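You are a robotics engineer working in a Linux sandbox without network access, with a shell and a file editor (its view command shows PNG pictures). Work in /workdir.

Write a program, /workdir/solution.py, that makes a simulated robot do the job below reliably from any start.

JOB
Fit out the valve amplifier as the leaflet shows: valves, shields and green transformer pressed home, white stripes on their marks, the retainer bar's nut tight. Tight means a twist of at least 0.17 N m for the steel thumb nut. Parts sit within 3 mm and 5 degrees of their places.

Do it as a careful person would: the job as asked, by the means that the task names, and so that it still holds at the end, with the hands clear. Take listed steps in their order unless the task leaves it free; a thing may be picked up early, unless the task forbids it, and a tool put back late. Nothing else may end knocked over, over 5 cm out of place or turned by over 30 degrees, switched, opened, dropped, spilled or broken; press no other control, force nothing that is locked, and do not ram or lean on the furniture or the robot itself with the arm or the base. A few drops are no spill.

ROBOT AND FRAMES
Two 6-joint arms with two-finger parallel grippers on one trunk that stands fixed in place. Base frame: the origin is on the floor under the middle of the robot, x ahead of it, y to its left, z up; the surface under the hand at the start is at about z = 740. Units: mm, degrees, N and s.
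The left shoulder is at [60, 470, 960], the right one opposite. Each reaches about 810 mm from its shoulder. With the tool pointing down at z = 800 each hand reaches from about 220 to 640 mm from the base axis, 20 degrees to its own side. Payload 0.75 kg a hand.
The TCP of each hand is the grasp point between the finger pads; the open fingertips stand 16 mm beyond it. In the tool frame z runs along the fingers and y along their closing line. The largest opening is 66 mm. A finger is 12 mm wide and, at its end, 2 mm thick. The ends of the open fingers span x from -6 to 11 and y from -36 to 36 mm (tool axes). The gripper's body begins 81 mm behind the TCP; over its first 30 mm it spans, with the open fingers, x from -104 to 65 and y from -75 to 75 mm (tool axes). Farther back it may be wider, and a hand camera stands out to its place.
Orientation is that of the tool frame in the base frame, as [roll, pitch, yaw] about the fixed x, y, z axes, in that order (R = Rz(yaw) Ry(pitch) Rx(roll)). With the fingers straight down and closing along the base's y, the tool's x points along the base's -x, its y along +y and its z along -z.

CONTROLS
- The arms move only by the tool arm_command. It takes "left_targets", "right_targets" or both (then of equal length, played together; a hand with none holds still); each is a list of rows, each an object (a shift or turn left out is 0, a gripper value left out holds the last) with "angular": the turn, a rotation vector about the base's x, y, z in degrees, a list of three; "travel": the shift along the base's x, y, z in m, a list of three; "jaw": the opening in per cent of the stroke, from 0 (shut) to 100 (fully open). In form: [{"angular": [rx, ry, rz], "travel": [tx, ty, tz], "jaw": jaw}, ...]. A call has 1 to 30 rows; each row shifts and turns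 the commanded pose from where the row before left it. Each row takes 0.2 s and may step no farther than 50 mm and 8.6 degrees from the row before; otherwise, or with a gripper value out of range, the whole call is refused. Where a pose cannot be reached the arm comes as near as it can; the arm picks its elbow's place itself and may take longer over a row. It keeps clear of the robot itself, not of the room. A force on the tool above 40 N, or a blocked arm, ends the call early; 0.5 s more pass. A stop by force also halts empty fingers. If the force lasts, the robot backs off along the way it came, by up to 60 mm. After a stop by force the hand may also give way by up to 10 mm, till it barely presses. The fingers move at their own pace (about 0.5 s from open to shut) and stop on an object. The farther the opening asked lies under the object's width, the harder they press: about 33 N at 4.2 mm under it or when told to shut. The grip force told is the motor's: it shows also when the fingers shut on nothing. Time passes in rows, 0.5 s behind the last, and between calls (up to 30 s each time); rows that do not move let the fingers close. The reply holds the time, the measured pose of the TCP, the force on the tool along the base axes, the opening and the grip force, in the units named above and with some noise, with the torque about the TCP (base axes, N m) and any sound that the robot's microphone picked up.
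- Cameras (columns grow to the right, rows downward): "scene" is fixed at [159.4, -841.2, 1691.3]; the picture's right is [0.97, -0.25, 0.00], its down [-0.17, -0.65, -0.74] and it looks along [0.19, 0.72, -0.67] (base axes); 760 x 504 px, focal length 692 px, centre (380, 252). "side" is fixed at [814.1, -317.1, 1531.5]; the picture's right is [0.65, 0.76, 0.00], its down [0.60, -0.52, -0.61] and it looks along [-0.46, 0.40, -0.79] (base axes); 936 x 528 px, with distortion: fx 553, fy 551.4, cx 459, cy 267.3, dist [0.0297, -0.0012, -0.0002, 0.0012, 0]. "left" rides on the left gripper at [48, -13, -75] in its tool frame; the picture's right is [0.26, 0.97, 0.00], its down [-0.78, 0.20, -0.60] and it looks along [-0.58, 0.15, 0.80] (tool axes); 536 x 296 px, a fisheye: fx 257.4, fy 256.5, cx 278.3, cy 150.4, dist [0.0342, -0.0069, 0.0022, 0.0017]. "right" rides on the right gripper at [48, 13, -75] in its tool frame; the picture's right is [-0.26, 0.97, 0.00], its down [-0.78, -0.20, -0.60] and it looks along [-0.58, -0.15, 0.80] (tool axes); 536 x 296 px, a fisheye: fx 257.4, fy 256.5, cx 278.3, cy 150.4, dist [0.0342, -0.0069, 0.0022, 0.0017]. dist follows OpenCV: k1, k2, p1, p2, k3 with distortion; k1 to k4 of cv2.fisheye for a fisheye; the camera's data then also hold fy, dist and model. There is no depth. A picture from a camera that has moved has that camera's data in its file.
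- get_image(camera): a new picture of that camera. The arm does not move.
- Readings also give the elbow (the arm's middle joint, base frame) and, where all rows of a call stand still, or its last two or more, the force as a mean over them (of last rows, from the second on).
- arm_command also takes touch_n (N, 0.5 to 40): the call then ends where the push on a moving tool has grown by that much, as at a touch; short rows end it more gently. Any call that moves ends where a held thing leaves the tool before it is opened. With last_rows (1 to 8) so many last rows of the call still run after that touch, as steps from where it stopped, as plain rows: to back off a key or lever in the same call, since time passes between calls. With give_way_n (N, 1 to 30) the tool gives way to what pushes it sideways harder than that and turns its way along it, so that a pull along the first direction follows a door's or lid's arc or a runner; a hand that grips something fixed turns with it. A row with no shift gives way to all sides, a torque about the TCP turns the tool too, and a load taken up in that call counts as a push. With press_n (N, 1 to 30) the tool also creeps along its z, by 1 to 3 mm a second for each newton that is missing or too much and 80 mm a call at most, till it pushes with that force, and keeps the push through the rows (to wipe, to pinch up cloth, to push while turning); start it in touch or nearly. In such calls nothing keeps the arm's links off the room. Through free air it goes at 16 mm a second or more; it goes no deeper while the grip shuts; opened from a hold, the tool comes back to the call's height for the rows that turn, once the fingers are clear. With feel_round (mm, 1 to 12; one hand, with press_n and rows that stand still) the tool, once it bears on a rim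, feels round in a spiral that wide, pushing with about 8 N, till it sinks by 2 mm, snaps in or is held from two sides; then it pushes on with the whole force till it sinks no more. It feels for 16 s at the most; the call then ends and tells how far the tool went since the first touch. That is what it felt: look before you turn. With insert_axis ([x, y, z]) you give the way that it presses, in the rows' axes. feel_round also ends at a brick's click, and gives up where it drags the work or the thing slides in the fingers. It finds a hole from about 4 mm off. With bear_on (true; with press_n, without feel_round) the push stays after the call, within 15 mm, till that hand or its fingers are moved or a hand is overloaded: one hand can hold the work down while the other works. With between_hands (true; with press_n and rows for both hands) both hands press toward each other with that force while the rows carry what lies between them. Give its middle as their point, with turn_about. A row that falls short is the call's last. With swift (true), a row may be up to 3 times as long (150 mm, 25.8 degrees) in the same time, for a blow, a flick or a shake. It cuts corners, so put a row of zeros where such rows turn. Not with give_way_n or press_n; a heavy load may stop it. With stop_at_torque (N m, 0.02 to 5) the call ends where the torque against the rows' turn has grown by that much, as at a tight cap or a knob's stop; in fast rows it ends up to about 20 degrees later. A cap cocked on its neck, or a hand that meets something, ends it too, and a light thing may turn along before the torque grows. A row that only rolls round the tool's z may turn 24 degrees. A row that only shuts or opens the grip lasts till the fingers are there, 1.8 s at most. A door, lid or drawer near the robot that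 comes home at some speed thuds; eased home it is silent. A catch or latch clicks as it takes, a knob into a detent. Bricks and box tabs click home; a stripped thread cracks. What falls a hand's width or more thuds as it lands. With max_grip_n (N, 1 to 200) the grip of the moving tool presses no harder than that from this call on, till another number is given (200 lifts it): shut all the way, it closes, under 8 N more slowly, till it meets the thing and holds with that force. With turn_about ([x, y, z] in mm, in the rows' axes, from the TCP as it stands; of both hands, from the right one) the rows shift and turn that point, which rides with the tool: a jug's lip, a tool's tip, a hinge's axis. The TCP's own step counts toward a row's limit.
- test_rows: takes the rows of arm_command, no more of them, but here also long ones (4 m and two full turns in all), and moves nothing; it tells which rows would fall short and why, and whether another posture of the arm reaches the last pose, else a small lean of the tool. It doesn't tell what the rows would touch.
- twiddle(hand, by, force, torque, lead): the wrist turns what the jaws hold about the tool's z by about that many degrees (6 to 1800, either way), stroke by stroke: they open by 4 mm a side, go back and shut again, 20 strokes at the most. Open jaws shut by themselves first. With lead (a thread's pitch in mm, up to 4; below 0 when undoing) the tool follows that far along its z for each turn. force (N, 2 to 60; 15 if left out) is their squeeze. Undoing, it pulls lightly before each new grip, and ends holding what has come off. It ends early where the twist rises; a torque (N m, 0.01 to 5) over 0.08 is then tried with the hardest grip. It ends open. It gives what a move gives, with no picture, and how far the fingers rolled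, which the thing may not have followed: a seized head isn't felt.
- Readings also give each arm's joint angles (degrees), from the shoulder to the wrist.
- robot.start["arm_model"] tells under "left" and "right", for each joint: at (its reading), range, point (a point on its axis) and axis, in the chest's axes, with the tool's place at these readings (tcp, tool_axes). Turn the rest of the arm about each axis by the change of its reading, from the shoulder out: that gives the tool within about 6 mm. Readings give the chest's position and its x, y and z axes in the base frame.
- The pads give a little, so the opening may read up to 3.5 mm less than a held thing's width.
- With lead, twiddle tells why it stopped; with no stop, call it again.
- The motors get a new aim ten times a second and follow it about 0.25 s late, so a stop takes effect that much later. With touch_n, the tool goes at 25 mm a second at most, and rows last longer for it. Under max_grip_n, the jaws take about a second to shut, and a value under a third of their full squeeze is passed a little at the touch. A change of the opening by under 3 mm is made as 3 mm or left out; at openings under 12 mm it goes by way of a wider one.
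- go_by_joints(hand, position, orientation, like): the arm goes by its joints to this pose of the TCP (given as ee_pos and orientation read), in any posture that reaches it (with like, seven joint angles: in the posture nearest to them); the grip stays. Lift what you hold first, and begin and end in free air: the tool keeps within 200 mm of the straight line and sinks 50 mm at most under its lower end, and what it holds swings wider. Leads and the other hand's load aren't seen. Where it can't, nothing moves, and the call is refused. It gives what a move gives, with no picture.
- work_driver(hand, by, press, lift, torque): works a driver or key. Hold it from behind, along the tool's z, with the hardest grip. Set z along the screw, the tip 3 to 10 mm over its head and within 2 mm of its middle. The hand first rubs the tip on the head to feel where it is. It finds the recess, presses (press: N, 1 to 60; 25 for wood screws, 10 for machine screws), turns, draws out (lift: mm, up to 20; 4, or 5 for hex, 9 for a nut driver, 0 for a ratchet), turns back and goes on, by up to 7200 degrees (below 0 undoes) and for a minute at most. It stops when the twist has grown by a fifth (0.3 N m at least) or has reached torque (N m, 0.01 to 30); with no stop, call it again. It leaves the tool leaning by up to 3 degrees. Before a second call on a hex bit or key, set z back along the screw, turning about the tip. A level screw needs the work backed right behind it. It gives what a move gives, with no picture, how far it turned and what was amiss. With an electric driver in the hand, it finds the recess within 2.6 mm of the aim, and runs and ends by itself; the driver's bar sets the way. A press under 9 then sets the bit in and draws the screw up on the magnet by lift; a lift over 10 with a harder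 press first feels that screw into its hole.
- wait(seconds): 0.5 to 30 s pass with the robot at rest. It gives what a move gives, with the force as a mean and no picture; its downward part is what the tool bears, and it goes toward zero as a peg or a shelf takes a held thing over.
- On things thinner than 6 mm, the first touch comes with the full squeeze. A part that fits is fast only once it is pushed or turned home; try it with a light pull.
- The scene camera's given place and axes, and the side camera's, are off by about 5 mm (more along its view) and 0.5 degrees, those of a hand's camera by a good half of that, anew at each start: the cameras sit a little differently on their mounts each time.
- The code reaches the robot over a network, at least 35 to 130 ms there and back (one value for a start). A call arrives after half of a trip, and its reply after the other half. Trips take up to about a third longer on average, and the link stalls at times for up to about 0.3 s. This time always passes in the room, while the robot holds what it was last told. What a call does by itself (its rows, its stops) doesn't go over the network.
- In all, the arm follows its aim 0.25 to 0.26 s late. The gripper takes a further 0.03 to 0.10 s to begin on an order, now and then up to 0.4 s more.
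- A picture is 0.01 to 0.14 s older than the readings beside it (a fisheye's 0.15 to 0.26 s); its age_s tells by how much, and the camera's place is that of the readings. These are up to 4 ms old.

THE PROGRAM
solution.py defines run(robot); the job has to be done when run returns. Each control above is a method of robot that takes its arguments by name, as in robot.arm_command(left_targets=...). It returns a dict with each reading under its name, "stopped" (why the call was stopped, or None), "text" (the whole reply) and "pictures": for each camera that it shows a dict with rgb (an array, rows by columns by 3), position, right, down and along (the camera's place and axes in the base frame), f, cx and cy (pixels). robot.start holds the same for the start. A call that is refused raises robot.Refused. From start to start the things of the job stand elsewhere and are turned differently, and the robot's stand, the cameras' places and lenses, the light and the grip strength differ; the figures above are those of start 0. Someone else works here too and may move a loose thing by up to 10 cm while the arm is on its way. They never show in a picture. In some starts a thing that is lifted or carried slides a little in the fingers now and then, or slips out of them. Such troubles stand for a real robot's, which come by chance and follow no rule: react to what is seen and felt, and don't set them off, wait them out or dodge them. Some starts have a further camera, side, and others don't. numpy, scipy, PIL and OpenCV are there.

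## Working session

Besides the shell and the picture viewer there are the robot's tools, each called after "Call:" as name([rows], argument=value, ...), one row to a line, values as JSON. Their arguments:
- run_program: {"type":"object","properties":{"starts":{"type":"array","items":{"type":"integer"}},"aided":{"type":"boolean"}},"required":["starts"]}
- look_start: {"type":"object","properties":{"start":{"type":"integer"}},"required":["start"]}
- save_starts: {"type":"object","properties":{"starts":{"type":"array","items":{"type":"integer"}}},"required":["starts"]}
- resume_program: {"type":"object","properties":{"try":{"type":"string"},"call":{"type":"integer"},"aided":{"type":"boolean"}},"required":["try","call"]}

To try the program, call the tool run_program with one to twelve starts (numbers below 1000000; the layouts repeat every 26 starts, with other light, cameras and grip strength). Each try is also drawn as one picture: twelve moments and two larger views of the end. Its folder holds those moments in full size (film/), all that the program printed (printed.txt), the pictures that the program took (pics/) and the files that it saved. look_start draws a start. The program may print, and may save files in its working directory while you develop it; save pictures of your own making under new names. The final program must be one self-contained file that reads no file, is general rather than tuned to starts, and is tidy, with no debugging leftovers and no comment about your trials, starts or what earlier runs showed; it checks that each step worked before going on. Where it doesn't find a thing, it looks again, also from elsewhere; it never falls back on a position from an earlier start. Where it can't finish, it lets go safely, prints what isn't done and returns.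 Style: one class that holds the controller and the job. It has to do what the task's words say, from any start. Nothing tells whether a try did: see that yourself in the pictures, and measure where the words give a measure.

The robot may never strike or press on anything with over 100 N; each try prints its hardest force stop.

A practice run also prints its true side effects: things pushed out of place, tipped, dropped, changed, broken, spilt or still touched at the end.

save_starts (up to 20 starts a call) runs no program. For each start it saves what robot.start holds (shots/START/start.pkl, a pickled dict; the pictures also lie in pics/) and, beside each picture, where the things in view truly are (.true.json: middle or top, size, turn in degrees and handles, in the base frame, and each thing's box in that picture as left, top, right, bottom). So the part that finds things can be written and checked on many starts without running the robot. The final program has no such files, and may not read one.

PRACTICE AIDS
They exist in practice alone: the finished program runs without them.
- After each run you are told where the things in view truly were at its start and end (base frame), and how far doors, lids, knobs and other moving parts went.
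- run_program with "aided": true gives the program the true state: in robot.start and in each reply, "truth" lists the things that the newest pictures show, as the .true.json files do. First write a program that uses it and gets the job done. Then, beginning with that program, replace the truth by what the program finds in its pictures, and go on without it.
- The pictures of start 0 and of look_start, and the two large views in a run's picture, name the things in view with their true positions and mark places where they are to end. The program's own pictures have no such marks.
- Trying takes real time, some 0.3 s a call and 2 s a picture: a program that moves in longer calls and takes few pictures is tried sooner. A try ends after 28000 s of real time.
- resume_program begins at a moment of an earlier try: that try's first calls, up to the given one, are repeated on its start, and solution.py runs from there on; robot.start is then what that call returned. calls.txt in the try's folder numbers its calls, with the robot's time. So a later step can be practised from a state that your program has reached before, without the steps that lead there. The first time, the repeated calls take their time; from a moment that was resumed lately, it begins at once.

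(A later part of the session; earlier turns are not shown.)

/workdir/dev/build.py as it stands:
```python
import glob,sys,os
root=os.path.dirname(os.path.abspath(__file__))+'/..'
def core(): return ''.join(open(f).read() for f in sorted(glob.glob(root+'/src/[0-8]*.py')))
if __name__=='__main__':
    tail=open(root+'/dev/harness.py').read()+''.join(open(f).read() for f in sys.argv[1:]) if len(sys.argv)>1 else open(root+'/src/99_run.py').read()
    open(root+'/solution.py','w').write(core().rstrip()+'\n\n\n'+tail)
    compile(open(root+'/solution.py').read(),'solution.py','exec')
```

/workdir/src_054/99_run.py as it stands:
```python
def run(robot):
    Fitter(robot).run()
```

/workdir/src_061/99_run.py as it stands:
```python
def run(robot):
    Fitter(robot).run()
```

```bash
cd /workdir; sed -n 1,19p src/00_head.py; sed -n 78,165p src/00_head.py; sed -n 1,217p src/35_parts.py
```

```text
"""Fits out the valve amplifier with two soft arms and their hand cameras.

Lengths are in mm, angles in degrees.  The arms are calibrated on the amplifier
itself, and all places are kept in that calibrated frame.
"""
import re
from itertools import product
from types import SimpleNamespace as Record

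import cv2
import numpy as np
from scipy import ndimage
from scipy.spatial.transform import Rotation

SIDES = ("left", "right")
UP = np.array([0.0, 0.0, 1.0])
TABLE = 740.0

# The arms: link lengths, joint ranges, friction band (half, degrees), stiffness (N m a degree),
# The parts that are turned in their seats, and by how much at the least.
TURNED = {"green": SURE, "large": SURE, "nut": 90.0}


class Trouble(Exception):
    """A step did not work out; the message says which."""


def spin(axis, angle):
    """Rotation matrix about the x (0), y (1) or z (2) axis; angle may be an array."""
    angle = np.radians(angle)
    i, j = (axis + 1) % 3, (axis + 2) % 3
    matrix = np.zeros(np.shape(angle) + (3, 3))
    matrix[..., axis, axis] = 1.0
    matrix[..., i, i] = matrix[..., j, j] = np.cos(angle)
    matrix[..., j, i] = np.sin(angle)
    matrix[..., i, j] = -np.sin(angle)
    return matrix


def twist(vector):
    return cv2.Rodrigues(np.radians(np.asarray(vector, float)))[0]


def untwist(matrix):
    return Rotation.from_matrix(matrix).as_rotvec(degrees=True)


def attitude(heading, lean):
    """Tool axes with the fingers level with each other, pointing `lean` away from straight down."""
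    return spin(2, heading) @ spin(1, -np.asarray(lean, float)) @ np.diag([-1.0, 1.0, -1.0])


def wrap(angle):
    return (angle + 180.0) % 360.0 - 180.0


def unit(vectors):
    return vectors / (np.linalg.norm(vectors, axis=-1, keepdims=True) + 1e-12)


def bearing(vector):
    return np.degrees(np.arctan2(vector[..., 1], vector[..., 0]))


def compass(angle):
    angle = np.radians(angle)
    return np.stack([np.cos(angle), np.sin(angle), np.zeros_like(angle)], -1)


def rings(*circles, at=0.0):
    """Points on level circles, each given by its radius and height."""
    return np.vstack([radius * compass(np.arange(0.0, 360.0, 7.5)) + (at, 0.0, z) for radius, z in circles])


def slab(half_x, half_y, *heights):
    return np.array([(x, y, z) for x in (-half_x, half_x) for y in (-half_y, half_y) for z in heights])


# How the things look, as convex pieces: points, the layer that is higher inside, edge points, slack in mm.
# Glass and mirrors have edges of either sign; a valve's cap comes first, as it hides what lies behind it.
LOOKS = {
    "small": [(rings((10.1, 44.0), (7.5, 50.0), (1.5, 52.8)), "edge", 32, 0.1), (rings((10.4, 7.0), (10.4, 44.0)), "edge", 40, 0.1),
              (rings((6.0, 15.0), (6.0, 39.0)), "edge", 28, 1.0), (rings((6.0, 15.0), (6.0, 39.0)), "-light", 16, 1.0),
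              (rings((4.5, 51.4), (1.5, 52.8)), "-edge", 16, 3.0)],
    "large": [(rings(*((15.5 * np.cos(a), 79.0 + 15.5 * np.sin(a)) for a in np.linspace(0.0, 1.5, 9))), "edge", 32, 0.1),
              (rings((15.8, 33.0), (15.8, 79.0)), "edge", 32, 0.1), (rings((9.5, 31.0), (9.5, 79.0)), "-light", 16, 2.0),
              (rings((16.5, 11.0), (16.5, 31.0)), "-light", 24, 0.1), (rings((16.5, 11.0), (16.5, 31.0)), "edge", 24, 0.1)],
    "green": [(rings((16.5, 11.0), (16.5, 61.0)), "green", 48, 0.1)],
    "shield": [(rings((13.8, 0.0), (13.8, 64.5), (12.3, 66.0)), "any", 32, 0.2), (rings((12.3, 66.0)), "any", 16, 0.2), (rings((5.65, 66.0)), "-light", 24, 0.0)],
    "nut": [(rings((12.0, 4.0), (12.0, 14.0)), "any", 20, 0.3), (rings((11.7, 14.0)), "any", 16, 0.3), (rings((3.0, 14.0)), "-light", 16, 0.1)],
    "bar": [(slab(BAR_HALF, 17.0, 0.0, 8.0), "warm", 48, 0.1), (rings((13.0, 8.0), at=-37.0), "any", 12, 0.1),
            (rings((13.0, 8.0), at=37.0), "any", 12, 0.1), (rings((3.3, 8.0)), "-light", 8, 0.1)],
    "rack": [(slab(105.0, 55.0, 0.0, 22.0), "warm", 64, 0.5)],
}
# The stripes on the keyed parts: radii, heights, degrees to clear ground beside them, and how squarely they must be seen.
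STRIPES = {"large": [(16.7, np.linspace(14.0, 28.0, 6), 13, 0.4), (16.0, np.linspace(48.0, 72.0, 6), 11, 0.9)],
           "green": [(16.7, np.linspace(20.0, 56.0, 6), 13, 0.4), (np.linspace(9.0, 14.0, 6), 61.0, 22, 0.35)]}
# What gives a thing away: the height of a spot on its axis, a layer, its least value there, and the step of the search.
TELLTALES = {"small": (33.0, "-light", 0.17, 2.5), "large": (22.0, "-light", 0.25, 3.0), "green": (40.0, "green", 0.25, 4.0),
             "shield": (66.0, "-light", 0.3, 2.5), "nut": (14.0, "-light", 0.2, 1.5), "bar": (8.0, "warm", 0.4, 4.0), "rack": (22.0, "warm", 0.55, 8.0)}


class Fitter:
    """The controller and the job."""


    # ---------------------------------------------------------------- finding the parts

    @staticmethod
    def outline(kind, eye):
        """For each piece of a thing seen from `eye`: outline points, the ways along and out, and which are exposed."""
        ahead = unit(LOOKS[kind][0][0].mean(0) - eye)
        aside = unit(np.cross(ahead, (0.01, 0.02, 1.0)))
        basis = np.column_stack([aside, np.cross(ahead, aside)])

        def flat(points):
            return (100.0 * (points - eye) @ basis / ((points - eye) @ ahead)[:, None]).astype(np.float32)

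        hulls = [points[cv2.convexHull(flat(points), returnPoints=False)[:, 0]] for points, *_ in LOOKS[kind]]
        edges = []
        for hull, (_, name, count, _) in zip(hulls, LOOKS[kind]):
            loop = np.vstack([hull, hull[:1]])
            run = np.append(0.0, np.cumsum(np.linalg.norm(np.diff(flat(loop), axis=0), axis=1)))
            stops = (np.arange(count) + 0.5) * run[-1] / count
            points = np.column_stack([np.interp(stops, run, column) for column in loop.T])
            along = unit(np.diff(loop, axis=0))[np.searchsorted(run, stops) - 1]
            across = unit(np.cross(along, points - eye))
            across *= np.sign(np.sum(across * (points - hull.mean(0)), axis=1))[:, None]
            exposed = np.full(count, np.ptp(hull[:, 2]) > 0.1 or unit(eye - hull.mean(0))[2] > 0.25)
            for other, look in zip(hulls, LOOKS[kind]):
                if other is not hull and (look[1] == name == "-light" or look is LOOKS[kind][0] and look[1] == "edge" and name != "-edge"):
                    exposed &= [cv2.pointPolygonTest(flat(other), spot, True) < 0.0 for spot in flat(points + 1.5 * across).tolist()]
            edges.append((points, along, across, exposed))
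        return edges

    def showing(self, views, point):
        """The views that have a point near enough and within their open area."""
        return [view for view in views if np.linalg.norm(view.place - point) < 480.0 and self.sample(self.layer(view, "open"), self.project(view, point[None]))[0] > 0.99]

    def consensus(self, views, name, points, share=0.5):
        """A quantile of what the views show of a layer at each point; infinite where none sees it."""
        values = np.full((len(views),) + points.shape[:-1], np.inf, np.float32)
        for row, view in zip(values, views):
            pixels = self.project(view, points)
            seen = (self.sample(self.layer(view, "open"), pixels) > 0.99) & (np.linalg.norm(points - view.place, axis=-1) < 480.0)
            row[seen] = self.sample(self.layer(view, name), pixels[seen])
        values.sort(0)
        ranks = np.rint(share * np.maximum(np.isfinite(values).sum(0) - 1, 0)).astype(int)
        return np.take_along_axis(values, ranks[None], 0)[0]

    def match(self, views, kind, feet, frames, grain, solids):
        """How clearly the outline of a thing shows in the views at each of these poses."""
        middle = UP * np.vstack([look[0] for look in LOOKS[kind]])[:, 2].max() / 2
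        slopes = np.arange(-85.0, 90.0, 10.0) if kind not in ("bar", "rack") else np.full(18, 89.0)
        if kind not in self.outlines:
            self.outlines[kind] = [self.outline(kind, middle + 300.0 * spin(1, -slope)[:, 0]) for slope in slopes]
        middles = feet + frames @ middle
        total, weight = np.zeros(len(feet)), np.full(len(feet), 0.5)
        for view in views:
            far = np.linalg.norm(middles - view.place, axis=1)
            seen = np.flatnonzero((self.sample(self.layer(view, "open"), self.project(view, middles)) > 0.99) & (far < 480.0))
            seen = seen[self.in_sight(view.place, middles[seen], solids)]
            eyes = unit(np.einsum("ni,nij->nj", view.place - middles[seen], frames[seen]))
            bins = np.minimum(np.degrees(np.arcsin(eyes[:, 2])) // 10 + 9, 17).astype(int)
            facing = frames[seen] @ spin(2, bearing(eyes) * (slopes[0] < 0))
            score, count = np.zeros(len(seen)), np.zeros(len(seen))
            for index, (_, name, _, _) in enumerate(LOOKS[kind]):
                points, _, across, exposed = (np.array(column)[:, ::2] for column in zip(*(edges[index] for edges in self.outlines[kind])))
                pairs = np.concatenate([points - grain * across, points + grain * across], 1)[bins]
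                pixels = self.project(view, feet[seen, None] + pairs @ np.swapaxes(facing, 1, 2))
                step = self.step(view, name, *np.split(pixels, 2, 1)) - 0.05 * (name == "any")
                usable = exposed[bins] & np.logical_and(*np.split(self.sample(self.layer(view, "open"), pixels) > 0.99, 2, 1))
                score += np.sum(np.clip(step / 0.3, -1.0, 1.0) * usable, axis=1)
                count += usable.sum(1)
            trust = (300.0 / far[seen]) ** 2 / 25.0
            total[seen] += trust * score
            weight[seen] += trust * count
        return total / weight

    def fit(self, views, kind, foot, frame, spread, reaches=(5, 3, 2), pivot=0.0, solids=None, basis=np.eye(3)):
        """Fits a thing's pose to its edges, from a guess that may be off by `spread` (shifts along a basis, turns about a pivot)."""
        centre, pieces = foot + frame @ (pivot * UP if np.ndim(pivot) == 0 else pivot), np.eye(len(LOOKS[kind]))

        def posed(values):
            turn = twist(basis @ values[3:6])
            return centre + basis @ values[:3] + turn @ (foot - centre), turn @ frame

        values, spread = np.zeros(6 + len(pieces)), np.append(spread, np.full(len(pieces), 0.5))
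        for reach in reaches:
            place, axes = posed(values)
            tracks, swells, expected = [], [], 0
            for view in views:
                scale = view.focal[0] / np.linalg.norm(place + axes @ LOOKS[kind][0][0].mean(0) - view.place)
                for (points, along, across, exposed), (_, name, _, slack), piece in zip(self.outline(kind, (view.place - place) @ axes), LOOKS[kind], pieces):
                    spots, weight = place + points @ axes.T, 1.0 / np.hypot(1.0, 2.0 * slack * scale)
                    found, normals, clear, shown = self.trace(view, spots, (along @ axes.T, across @ axes.T), name, 0.035, reach + round(slack * scale))
                    if solids is not None:
                        exposed = exposed & self.in_sight(view.place, spots, solids)
                    if kind in STRIPES:
                        exposed = exposed & ((np.abs(bearing(points)) > 40.0) | (np.abs(along[:, 2]) < 0.7))
                    use = clear & exposed
                    expected += np.sum(shown & exposed)
                    tracks.append((view, points[use], found[use], weight * normals[use]))
                    swells.append(np.tile(weight * scale * piece, (use.sum(), 1)))
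            swells = np.vstack(swells)
            values, _, misses = self.adjust(lambda values: self.edge_misses(tracks, *posed(values)) + swells @ values[6:],
                                            values, 0.0 * values, spread / 2.0, 0.25 * reach, 2)
        foot, frame = posed(values)
        share = np.sum(np.abs(misses) < 1.0) / max(expected, 20)
        score = self.match(views, kind, foot[None], frame[None], 2.0 if len(views) > 2 else 1.5, () if solids is None else solids)[0] + share / 2
        return Record(foot=foot, frame=frame, share=share, score=score, change=values)

    @staticmethod
    def grid(xs, ys, height):
        return np.stack([*np.meshgrid(xs, ys, indexing="ij"), np.full((len(xs), len(ys)), height)], -1)

    def find_bench(self, views):
        """Finds the bay between the two tapes, the bench's front edge and the foot of the leaflet."""
        xs, ys = np.arange(200.0, 800.0, 3.0), self.amp[0][1] + np.arange(-480.0, 400.0, 2.0)
        light = np.minimum(self.consensus(views, "light", self.grid(xs, ys, TABLE)), 2.0)
        ridge = np.clip(light - np.maximum(np.roll(light, 6, 1), np.roll(light, -6, 1)), 0.0, 0.2)[(xs > 290) & (xs < 650)].mean(0)
        pairs = np.interp(ys - BAY_HALF, ys, ridge) + np.interp(ys + BAY_HALF, ys, ridge)
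        self.middle = ys[np.argmax(pairs * (np.abs(ys - self.amp[0][1]) < 170.0))]
        bay = light[:, np.abs(ys - self.middle) < 170.0]
        self.front = xs[np.argmax(np.mean(np.abs(bay - 1.0) < 0.22, axis=1) > 0.5)]
        paper = (np.mean(bay > 1.15, axis=1) > 0.3) & (xs > 600.0)
        self.back = xs[paper.argmax()] - 4.0 if paper.any() else 740.0

    def home_in(self, views, kind, foot, frame, step, count, solids):
        """The best match among the poses a few steps aside of this one; the nearer ones are preferred a little."""
        tell, steps = TELLTALES[kind][0], step * np.arange(-count, count + 1.0)
        turns = np.arange(-15.0, 16.0, 5.0) if frame[2, 2] < 0.7 else np.arange(-4.0, 5.0, 2.0) if kind == "bar" else np.zeros(1)
        frames = np.tile(spin(2, turns) @ frame, (len(steps) ** 2, 1, 1))
        shifts = np.repeat(self.grid(steps, steps, 0.0).reshape(-1, 3), len(turns), axis=0)
        feet = foot + shifts + tell * (frame[:, 2] - frames[:, :, 2])
        best = np.argmax(self.match(views, kind, feet, frames, max(step, 2.0), solids) - 0.006 * np.linalg.norm(shifts, axis=1))
        return feet[best], frames[best]

    def end_signs(self, views, kind, foot, frame, solids):
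        """Evidence that a lying part has its ends where this pose has them: a small valve's cap is darker, the transformer's pins are mottled."""
        patch = self.grid(*ENDS[kind], 0.0).reshape(-1, 3) @ spin(2, bearing(frame[:, 2])).T
        middle, total = foot + MIDDLES[kind] * frame[:, 2], 0.0
        for view in views:
            shades = []
            for points in (middle + patch, middle - patch):
                pixels = self.project(view, points)
                seen = (self.sample(self.layer(view, "open"), pixels) > 0.99) & self.in_sight(view.place, points, solids)
                if seen.mean() > 0.6:
                    light = self.sample(self.layer(view, "light"), pixels[seen])
                    shades.append(np.log(np.median(light) + 0.1 if kind == "small" else np.std(light) + 0.04))
            trust = (1.0 - (unit(middle - view.place) @ frame[:, 2]) ** 2) ** 3 * min(200.0 / np.linalg.norm(middle - view.place), 1.5)
            total += trust * np.clip(shades[1] - shades[0], -0.4, 0.4) if len(shades) == 2 else 0.0
        return total

    def refine(self, views, kind, foot, frame, step, count, spread, solids, sense=0.0):
        """A thing's pose and score from a guess that may be some steps off.

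        One that lies is also tried end for end; `sense` is the evidence so far that it lies the guessed way round."""
        guesses, fits, lying = [(foot, frame, sense)], [], frame[2, 2] < 0.7
        if lying:
            guesses.append((foot + 2.0 * MIDDLES[kind] * frame[:, 2], spin(2, 180.0) @ frame, -sense))
        for *guess, sense in guesses:
            fit = self.fit(views, kind, *self.home_in(views, kind, *guess, step, count, solids), spread, (3, 2), TELLTALES[kind][0], solids)
            fit.sense = sense + (self.end_signs(views, kind, fit.foot, fit.frame, solids) if lying and kind in ENDS else 0.0)
            fits.append(fit)
        best = max(fits, key=lambda fit: fit.score + fit.sense)
        best.sense = best.sense + best.score - np.mean([fit.score + fit.sense for fit in fits])
        return best

    def new_part(self, kind, foot, frame, score, sense=0.0):
        part = Record(kind=kind, score=score, sense=sense, seat=None, home=None, others=None, doubt=GUESS, looked=np.zeros(360), moves=0, misses=0, tried=[], turned=0.0)
        part.foot, part.frame, part.inside, part.gripped = foot, frame, (foot, frame), (foot, frame)
        part.solid = self.solid_of(kind, foot, frame) if kind in SHAPES else None
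        return part

    def candidates(self, views, kind, xs, ys, lying, solids):
        """The best few poses of a kind of thing over a patch of the bench, standing or lying."""
        tell, name, least, grain = TELLTALES[kind]
        if lying:
            levels, frames = [TABLE + SHAPES[kind].radius], spin(2, np.arange(0.0, 360.0, 20.0)) @ spin(1, 90.0)
        else:
            levels = [TABLE + tell + lift for lift in ([0.0] if kind in ("shield", "nut", "rack") else [0.0, 12.5])]
            frames = spin(2, np.arange(0.0, 180.0, 6.0) if kind in ("bar", "rack") else np.zeros(1))
        step = grain * (1.5 if lying else 1.0)
        cells = np.array([self.grid(np.arange(*xs, step), np.arange(*ys, step), level) for level in levels])
        values = np.nan_to_num(self.consensus(views, name.lstrip("-"), cells), posinf=float(name[0] == "-"))
        if name[0] == "-":
            values = np.minimum(ndimage.grey_closing(values, (1, 13, 13)), 1.0 if kind in ("small", "large") else 1.3) - values
        elif kind in ("bar", "rack"):
            values = ndimage.uniform_filter(values, (1, 7, 7))
        cells = cells[(values > least) & (np.minimum(self.distance(cells, solids), self.beside(cells)) > (6.0 if lying else 0.0))]
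        frames = np.tile(frames, (len(cells), 1, 1))
        cells = np.repeat(cells, len(frames) // max(len(cells), 1), axis=0)
        feet = cells - tell * frames[:, :, 2]
        scores, found = self.match(views, kind, feet, frames, grain, solids), []
        while len(found) < 3 + 2 * COUNTS.get(kind, 0) and scores.max(initial=0.0) > 0.12:
            best = scores.argmax()
            scores[np.hypot(*(cells - cells[best]).T[:2]) < 6.0 * grain] = 0.0
            how = (4, (3, 3, 2, 2, 2, 5)) if lying else (2, (8, 8, 8, 0.2, 0.2, 8))
            fit = self.refine(self.showing(views, cells[best]), kind, feet[best], frames[best], step / 2.5, *how, solids)
            found.append(self.new_part(kind, fit.foot, fit.frame, fit.score, fit.sense))
        return found

    def find_parts(self, views, xs, ys):
        """Adds the parts that are still unaccounted for, as far as they show on this patch of the bench."""
        for kind in ("bar", "green", "large", "shield", "small", "nut"):
            missing = COUNTS[kind] - sum(part.kind == kind for part in self.parts)
            if not missing:
                continue
            solids = self.solids()
            found = self.candidates(views, kind, xs, ys, False, solids)
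            if kind == "small" or kind in ("green", "large") and sum(part.score > 0.9 for part in found) < missing:
                found += self.candidates(views, kind, xs, ys, True, solids)
            for part in sorted(found, key=lambda part: -part.score):
                axis = part.foot + np.linspace(0.45, 0.9, 5)[:, None] * SHAPES[kind].height * part.frame[:, 2]
                apart = self.distance(axis, [solid for solid in self.solids() if solid[6] > TABLE + 13.5]).min() > min(SHAPES[kind].radius, 12.0) - (8.0 if self.lies(part) else 4.0)
                if missing and apart and part.score > (0.7 if kind == "nut" else 0.55):
                    self.parts.append(part)
                    missing -= 1
            for view in views:
                view.layers = {name: view.layers[name] for name in ("open", "grey") if name in view.layers}
```

```bash
cd /workdir && cp -r src src_068 && python3 dev/build.py && wc -l solution.py && python3 -m py_compile solution.py && (python3 -m pyflakes solution.py 2>&1 | head) ; grep -n "open(\|pickle\|truth\|imwrite" solution.py | head; diff <(cat solution_061.py) solution.py | head -400
```

```text
2299 solution.py
python3.13: No module named pyflakes
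20c20
< # sag (degrees for each m of the hand's lever) and the middle of the pads in the tool frame.
---
> # sag (degrees for each m of the hand's lever) and the middle of the pads and of the tips in the tool frame.
29c29
< PAD = np.array([3.0, 0.0, 6.0])
---
> PAD, TIP = np.array([3.0, 0.0, 6.0]), np.array([4.0, 0.0, 16.0])
69c69,75
< LEANS, TURN_STEP, OPENING, OFF_CENTRE = np.arange(-145.0, 146.0, 5.0), 7.5, 11.0, 16.0
---
> LEANS, TURN_STEP, OPENING = np.arange(-145.0, 146.0, 5.0), 7.5, 11.0
> # How far off its middle a standing part may be taken.
> OFF_CENTRE = {"nut": 16.0, "large": 11.0}
> # The skews with which a lying part may be taken, times its radius.
> SKEWS = np.array([-200.0, 200.0, -400.0, 400.0])
> # How far the rack is pushed when it keeps the hands from a part.
> SLIDE = 40.0
164c170,171
<         self.parts, self.fixtures, self.field = [], [], np.full(FIELD_SIZE, 99.0, np.float32)
---
>         self.rack, self.pushed = np.array([0.0, 0.0, 0.0, 105.0, 55.0, 0.0, TABLE + 22.0]), False
>         self.parts, self.fixtures, self.field = [], [self.rack], np.full(FIELD_SIZE, 99.0, np.float32)
1108,1109c1115
<     def find_fixtures(self, views):
<         """Finds the rack, and how high the things of the neighbouring bays stand."""
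---
>     def find_rack(self, views):
1112c1118,1121
<             self.fixtures.append(np.array([*rack.foot[:2], bearing(rack.frame[:, 0]), 105.0, 55.0, 0.0, TABLE + 22.0]))
---
>             self.rack[:3] = (*rack.foot[:2], bearing(rack.frame[:, 0]))
> 
>     def find_neighbours(self, views):
>         """Finds how high the things of the neighbouring bays stand."""
1264a1274
>         self.find_rack(views)
1386c1396
<     def rate(self, arm, kind, foot, frame, places, axes, solids, across=0.0):
---
>     def rate(self, arm, kind, foot, frame, places, axes, solids, spare=0.0):
1393c1403
<         merit, gap = np.full(usable.shape, -99.0), 2.0 * (SHAPES[kind].radius + abs(across)) + OPENING
---
>         merit, gap = np.full(usable.shape, -99.0), 2.0 * (SHAPES[kind].radius + spare) + OPENING
1403,1404c1413,1414
<     def grip_tables(self, kind, foot, frame, solids, depth=None, across=0.0):
<         """For each arm the tool poses round a part, by grip, lean and turn, and how well each one suits."""
---
>     def grip_tables(self, kind, foot, frame, solids, depth=None, across=0.0, skew=0.0, tilt=0.0):
>         """For each arm the tool poses round a part, by grip, lean and turn, and how well each one suits; they may be off its middle or askew."""
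1405a1416
>         spare = abs(across) + shape.radius * abs(skew) / 35.0
1408c1419
<         axes = np.broadcast_to(turned @ attitude(0.0, LEANS)[:, None], (len(spots), len(LEANS), len(turned), 3, 3))
---
>         axes = np.broadcast_to(spin(2, skew) @ turned @ attitude(0.0, LEANS + tilt)[:, None], (len(spots), len(LEANS), len(turned), 3, 3))
1412,1413c1423,1424
<         return [Record(arm=arm, places=places, axes=axes, merit=self.rate(arm, kind, foot, frame, places, axes, solids, across) - drawback)
<                 for arm in self.arms.values()]
---
>         return [Record(arm=arm, places=places, axes=axes, spare=np.full(places.shape[:-1], spare),
>                        merit=self.rate(arm, kind, foot, frame, places, axes, solids, spare) - drawback) for arm in self.arms.values()]
1422a1434,1444
>     def odd_grips(self, part, solids):
>         """More tables for a tight spot: one finger may sweep a standing part to the middle, and both may swing a lying one square."""
>         if part.kind in OFF_CENTRE and not self.lies(part):
>             for sign, turn, tilt in product((-1.0, 1.0), TURN_STEP * np.arange(3) / 3, (0.0, 2.5)):
>                 yield self.grip_tables(part.kind, part.foot, part.frame @ spin(2, turn), solids, None, sign * OFF_CENTRE[part.kind], 0.0, tilt)
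>         elif self.lies(part):
>             body = self.cloud_of(part.kind) @ part.frame.T - MIDDLES[part.kind] * part.frame[:, 2]
>             for skew in SKEWS / SHAPES[part.kind].radius:
>                 if self.distance(part.foot + MIDDLES[part.kind] * part.frame[:, 2] + body @ spin(2, skew).T, solids).min() > 0.0:
>                     yield self.grip_tables(part.kind, part.foot, part.frame, solids, self.depth_for(part), 0.0, skew)
> 
1424c1446
<         """The grips on a part where it is; those that were tried in vain count less. In a tight spot, one finger may sweep the nut to the middle."""
---
>         """The grips on a part where it is; those that were tried in vain count less."""
1427,1429c1449,1450
<         tight = part.kind == "nut" and not part.seat and max(table.merit.max() for table in tables) < 0.0
<         for across, turn in product((-OFF_CENTRE, OFF_CENTRE), TURN_STEP * np.arange(3) / 3) if tight else ():
<             for table, other in zip(tables, self.grip_tables(part.kind, part.foot, part.frame @ spin(2, turn), solids, None, across)):
---
>         for others in self.odd_grips(part, solids) if not part.seat and max(table.merit.max() for table in tables) < 0.0 else ():
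>             for table, other in zip(tables, others):
1431,1432c1452,1453
<                 table.axes = np.where(better[..., None, None], other.axes, table.axes)
<                 table.places, table.merit = np.where(better[..., None], other.places, table.places), np.where(better, other.merit, table.merit)
---
>                 table.axes, table.places = np.where(better[..., None, None], other.axes, table.axes), np.where(better[..., None], other.places, table.places)
>                 table.spare, table.merit = np.where(better, other.spare, table.spare), np.where(better, other.merit, table.merit)
1454c1475
<                                 place=source.places[index[:3]], axes=source.axes[index[:3]], aside=None))
---
>                                 place=source.places[index[:3]], axes=source.axes[index[:3]], spare=source.spare[index[:3]], aside=None))
1584a1606,1662
>     # ---------------------------------------------------------------- sliding the rack out of the way
> 
>     def push_pose(self, arm, spot, way, others):
>         """The best pose from which the shut fingertips can push a spot on the rack's side this way."""
>         turn, lean, gap = (one.ravel() for one in np.meshgrid(np.arange(-30.0, 31.0, 15.0), np.arange(10.0, 56.0, 5.0), np.arange(8.0, 33.0, 6.0)))
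>         axes = attitude(bearing(spot - arm.shoulder) + turn, lean)
>         places = spot - gap[:, None] * way - axes @ TIP
>         ends = places + (SLIDE + 0.5 * gap[:, None]) * way
>         joints, stretch = self.inverse(arm, np.stack([places, ends]), axes)
>         room = np.minimum(self.clearance(arm, places, axes, 0.0, self.solids()), self.clearance(arm, ends, axes, 0.0, others))
>         merit = np.minimum(room, 6.0) - 0.1 * np.maximum(stretch.max(0) - 560.0, 0.0) - 0.05 * gap - 0.02 * np.abs(turn)
>         merit[np.any((stretch > 590.0) | np.any((joints < JOINT_LOW) | (joints > JOINT_HIGH), axis=-1), axis=0)] = -99.0
>         best = merit.argmax()
>         fingers = places[best] + self.finger_cloud(0.0) @ axes[best].T + np.arange(45.0)[:, None, None] * way
>         run_up = np.argmax(self.distance(fingers, [self.rack]).min(1) < 1.0)
>         return Record(arm=arm, merit=merit[best], place=places[best], axes=axes[best], shift=(SLIDE + run_up) * way)
> 
>     def pushes(self):
>         """Pushes on the rack's sides that keep it in the bay and clear of the rest, with how they shift and turn it."""
>         frame, half, middle = spin(2, self.rack[2]), np.append(self.rack[3:5], 0.0), np.append(self.rack[:2], TABLE + 8.0)
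>         solids, gyration = self.solids(), 0.7 * half @ half
>         others = solids[self.distance(np.insert(solids[:, :2], 2, TABLE, axis=1), [self.rack]) > 0.0]
>         rim = np.vstack([np.linspace((1, -1, 0), (1, 1, 0), 15) @ spin(2, side) for side in (0.0, 90.0, 180.0, 270.0)]) * half @ frame.T
>         for arm, side, along in product(self.arms.values(), (0.0, 90.0, 180.0, 270.0), np.linspace(-0.4, 0.4, 5)):
>             lever, way = frame @ (half * (spin(2, side) @ (1.0, along, 0.0))), -frame @ compass(side)
>             square = np.cross(UP, lever)
>             drift = SLIDE * (way - square * (square @ way) / (gyration + lever @ lever))
>             turn = np.degrees(square @ drift / gyration)
>             outline = middle + drift + rim @ spin(2, turn).T
>             if np.abs(outline[:, 1] - self.middle).max() < BAY_HALF + 35.0 and outline[:, 0].min() > self.front and self.room(outline, others).min() > 0.0:
>                 yield Record(change=np.append(drift[:2], turn), **vars(self.push_pose(arm, middle + lever, way, others)))
> 
>     def best_push(self, part):
>         """For a part that the rack keeps the hands from: the push that frees it best, if one does."""
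>         def ease():
>             return max(table.merit.max() for table in self.tables_of(part, self.solids(*self.loose())))
> 
>         now, rack = ease(), self.rack.copy()
>         pushes = [push for push in self.pushes() if push.merit > 0.0] if now < -6.0 and not self.pushed else []
>         for push in pushes:
>             self.rack[:3] += push.change
>             push.merit = min(ease(), 4.0) + 0.3 * push.merit
>             self.rack[:] = rack
>         return max((push for push in pushes if push.merit > max(now + 5.0, -6.0)), key=lambda push: push.merit, default=None)
> 
>     def slide(self, push):
>         """Pushes the rack a little way with the shut fingertips; a new look at the bench has to follow."""
>         arm = push.arm
>         self.set_jaw(arm, 0.0)
>         self.come_down(arm, TIP, push.place, push.axes, TABLE + 65.0, "the rack")
>         self.pushed = True
>         self.rack[:3] += push.change
>         self.lost.append(np.append(self.rack[:2], TABLE))
>         self.move(arm, push.place + push.shift, push.axes, 4.0, rest=2)
>         self.move(arm, self.tool_pose(arm)[0] - 8.0 * unit(push.shift), push.axes, 6.0, rest=1)
>         self.rise(arm, TABLE + 80.0)
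> 
1687c1765
<         self.set_jaw(arm, STROKE if abs(part.inside[0][1]) > OFF_CENTRE / 2 else self.opening_for(arm, part, move.place, move.axes), 1)
---
>         self.set_jaw(arm, self.opening_for(arm, part, move.place, move.axes, move.spare), 1)
1707a1786,1794
>     def come_down(self, arm, point, place, axes, height, target):
>         """Brings the hand down to a tool pose from this height, steering a point of it."""
>         above = self.raised(arm, self.joints_for(arm, place, axes), height, 602.0)[0]
>         self.travel(arm, self.joints_for(arm, above, axes), rest=1)
>         self.settle(arm, point, above + axes @ point, 2.0, 8.0)
>         if not self.lower(arm, point, place + axes @ point, axes):
>             raise Trouble(f"the fingers met something over {target}")
>         self.settle(arm, point, place + axes @ point, 1.5, 2.5)
> 
1711,1717c1798
<         place, axes = self.hand_for(part, part.foot, part.frame)
<         above = self.raised(arm, self.joints_for(arm, place, axes), part.solid[6] + 28.0, 602.0)[0]
<         self.travel(arm, self.joints_for(arm, above, axes), rest=1)
<         self.settle(arm, pad, above + axes @ pad, 2.0, 8.0)
<         if not self.lower(arm, pad, place + axes @ pad, axes):
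<             raise Trouble(f"the fingers met something over a {NAMES[part.kind]}")
<         self.settle(arm, pad, place + axes @ pad, 1.5, 2.5)
---
>         self.come_down(arm, pad, *self.hand_for(part, part.foot, part.frame), part.solid[6] + 28.0, f"a {NAMES[part.kind]}")
1723c1804
<         if self.lies(part) or abs(part.inside[0][1]) > OFF_CENTRE / 2:
---
>         if self.lies(part) or abs(part.inside[0][1]) > 8.0:
1735,1736c1816,1818
<         turn = twist(np.degrees(np.cross(part.frame @ unit(across), axes[:, 1])))
<         foot = place + turn @ (part.foot - place)
---
>         normal, pad = np.cross(part.frame @ unit(across), axes[:, 1]), place + axes @ (PAD[0], 0.0, self.depth_for(part))
>         turn = twist(np.degrees(np.arcsin(min(np.linalg.norm(normal), 1.0))) * unit(normal))
>         foot = pad + turn @ (part.foot - pad)
1831,1833c1913,1915
<     def opening_for(self, arm, part, place, axes):
<         """How wide the fingers may open round a part at this tool pose."""
<         gaps, solids = np.minimum(2.0 * SHAPES[part.kind].radius + np.arange(8.0, 25.0, 2.0), STROKE), self.solids(part)
---
>     def opening_for(self, arm, part, place, axes, spare=0.0):
>         """How wide the fingers may open round a part at this tool pose, each with this much to spare."""
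>         gaps, solids = np.minimum(2.0 * (SHAPES[part.kind].radius + spare) + np.arange(8.0, 25.0, 2.0), STROKE), self.solids(part)
2117c2199,2200
<         self.find_fixtures(views)
---
>         self.find_rack(views)
>         self.find_neighbours(views)
2142a2226,2228
>             push = self.best_push(move.part) if move.merit < -6.0 and not move.part.seat else None
>             if push:
>                 return self.slide(push)
```

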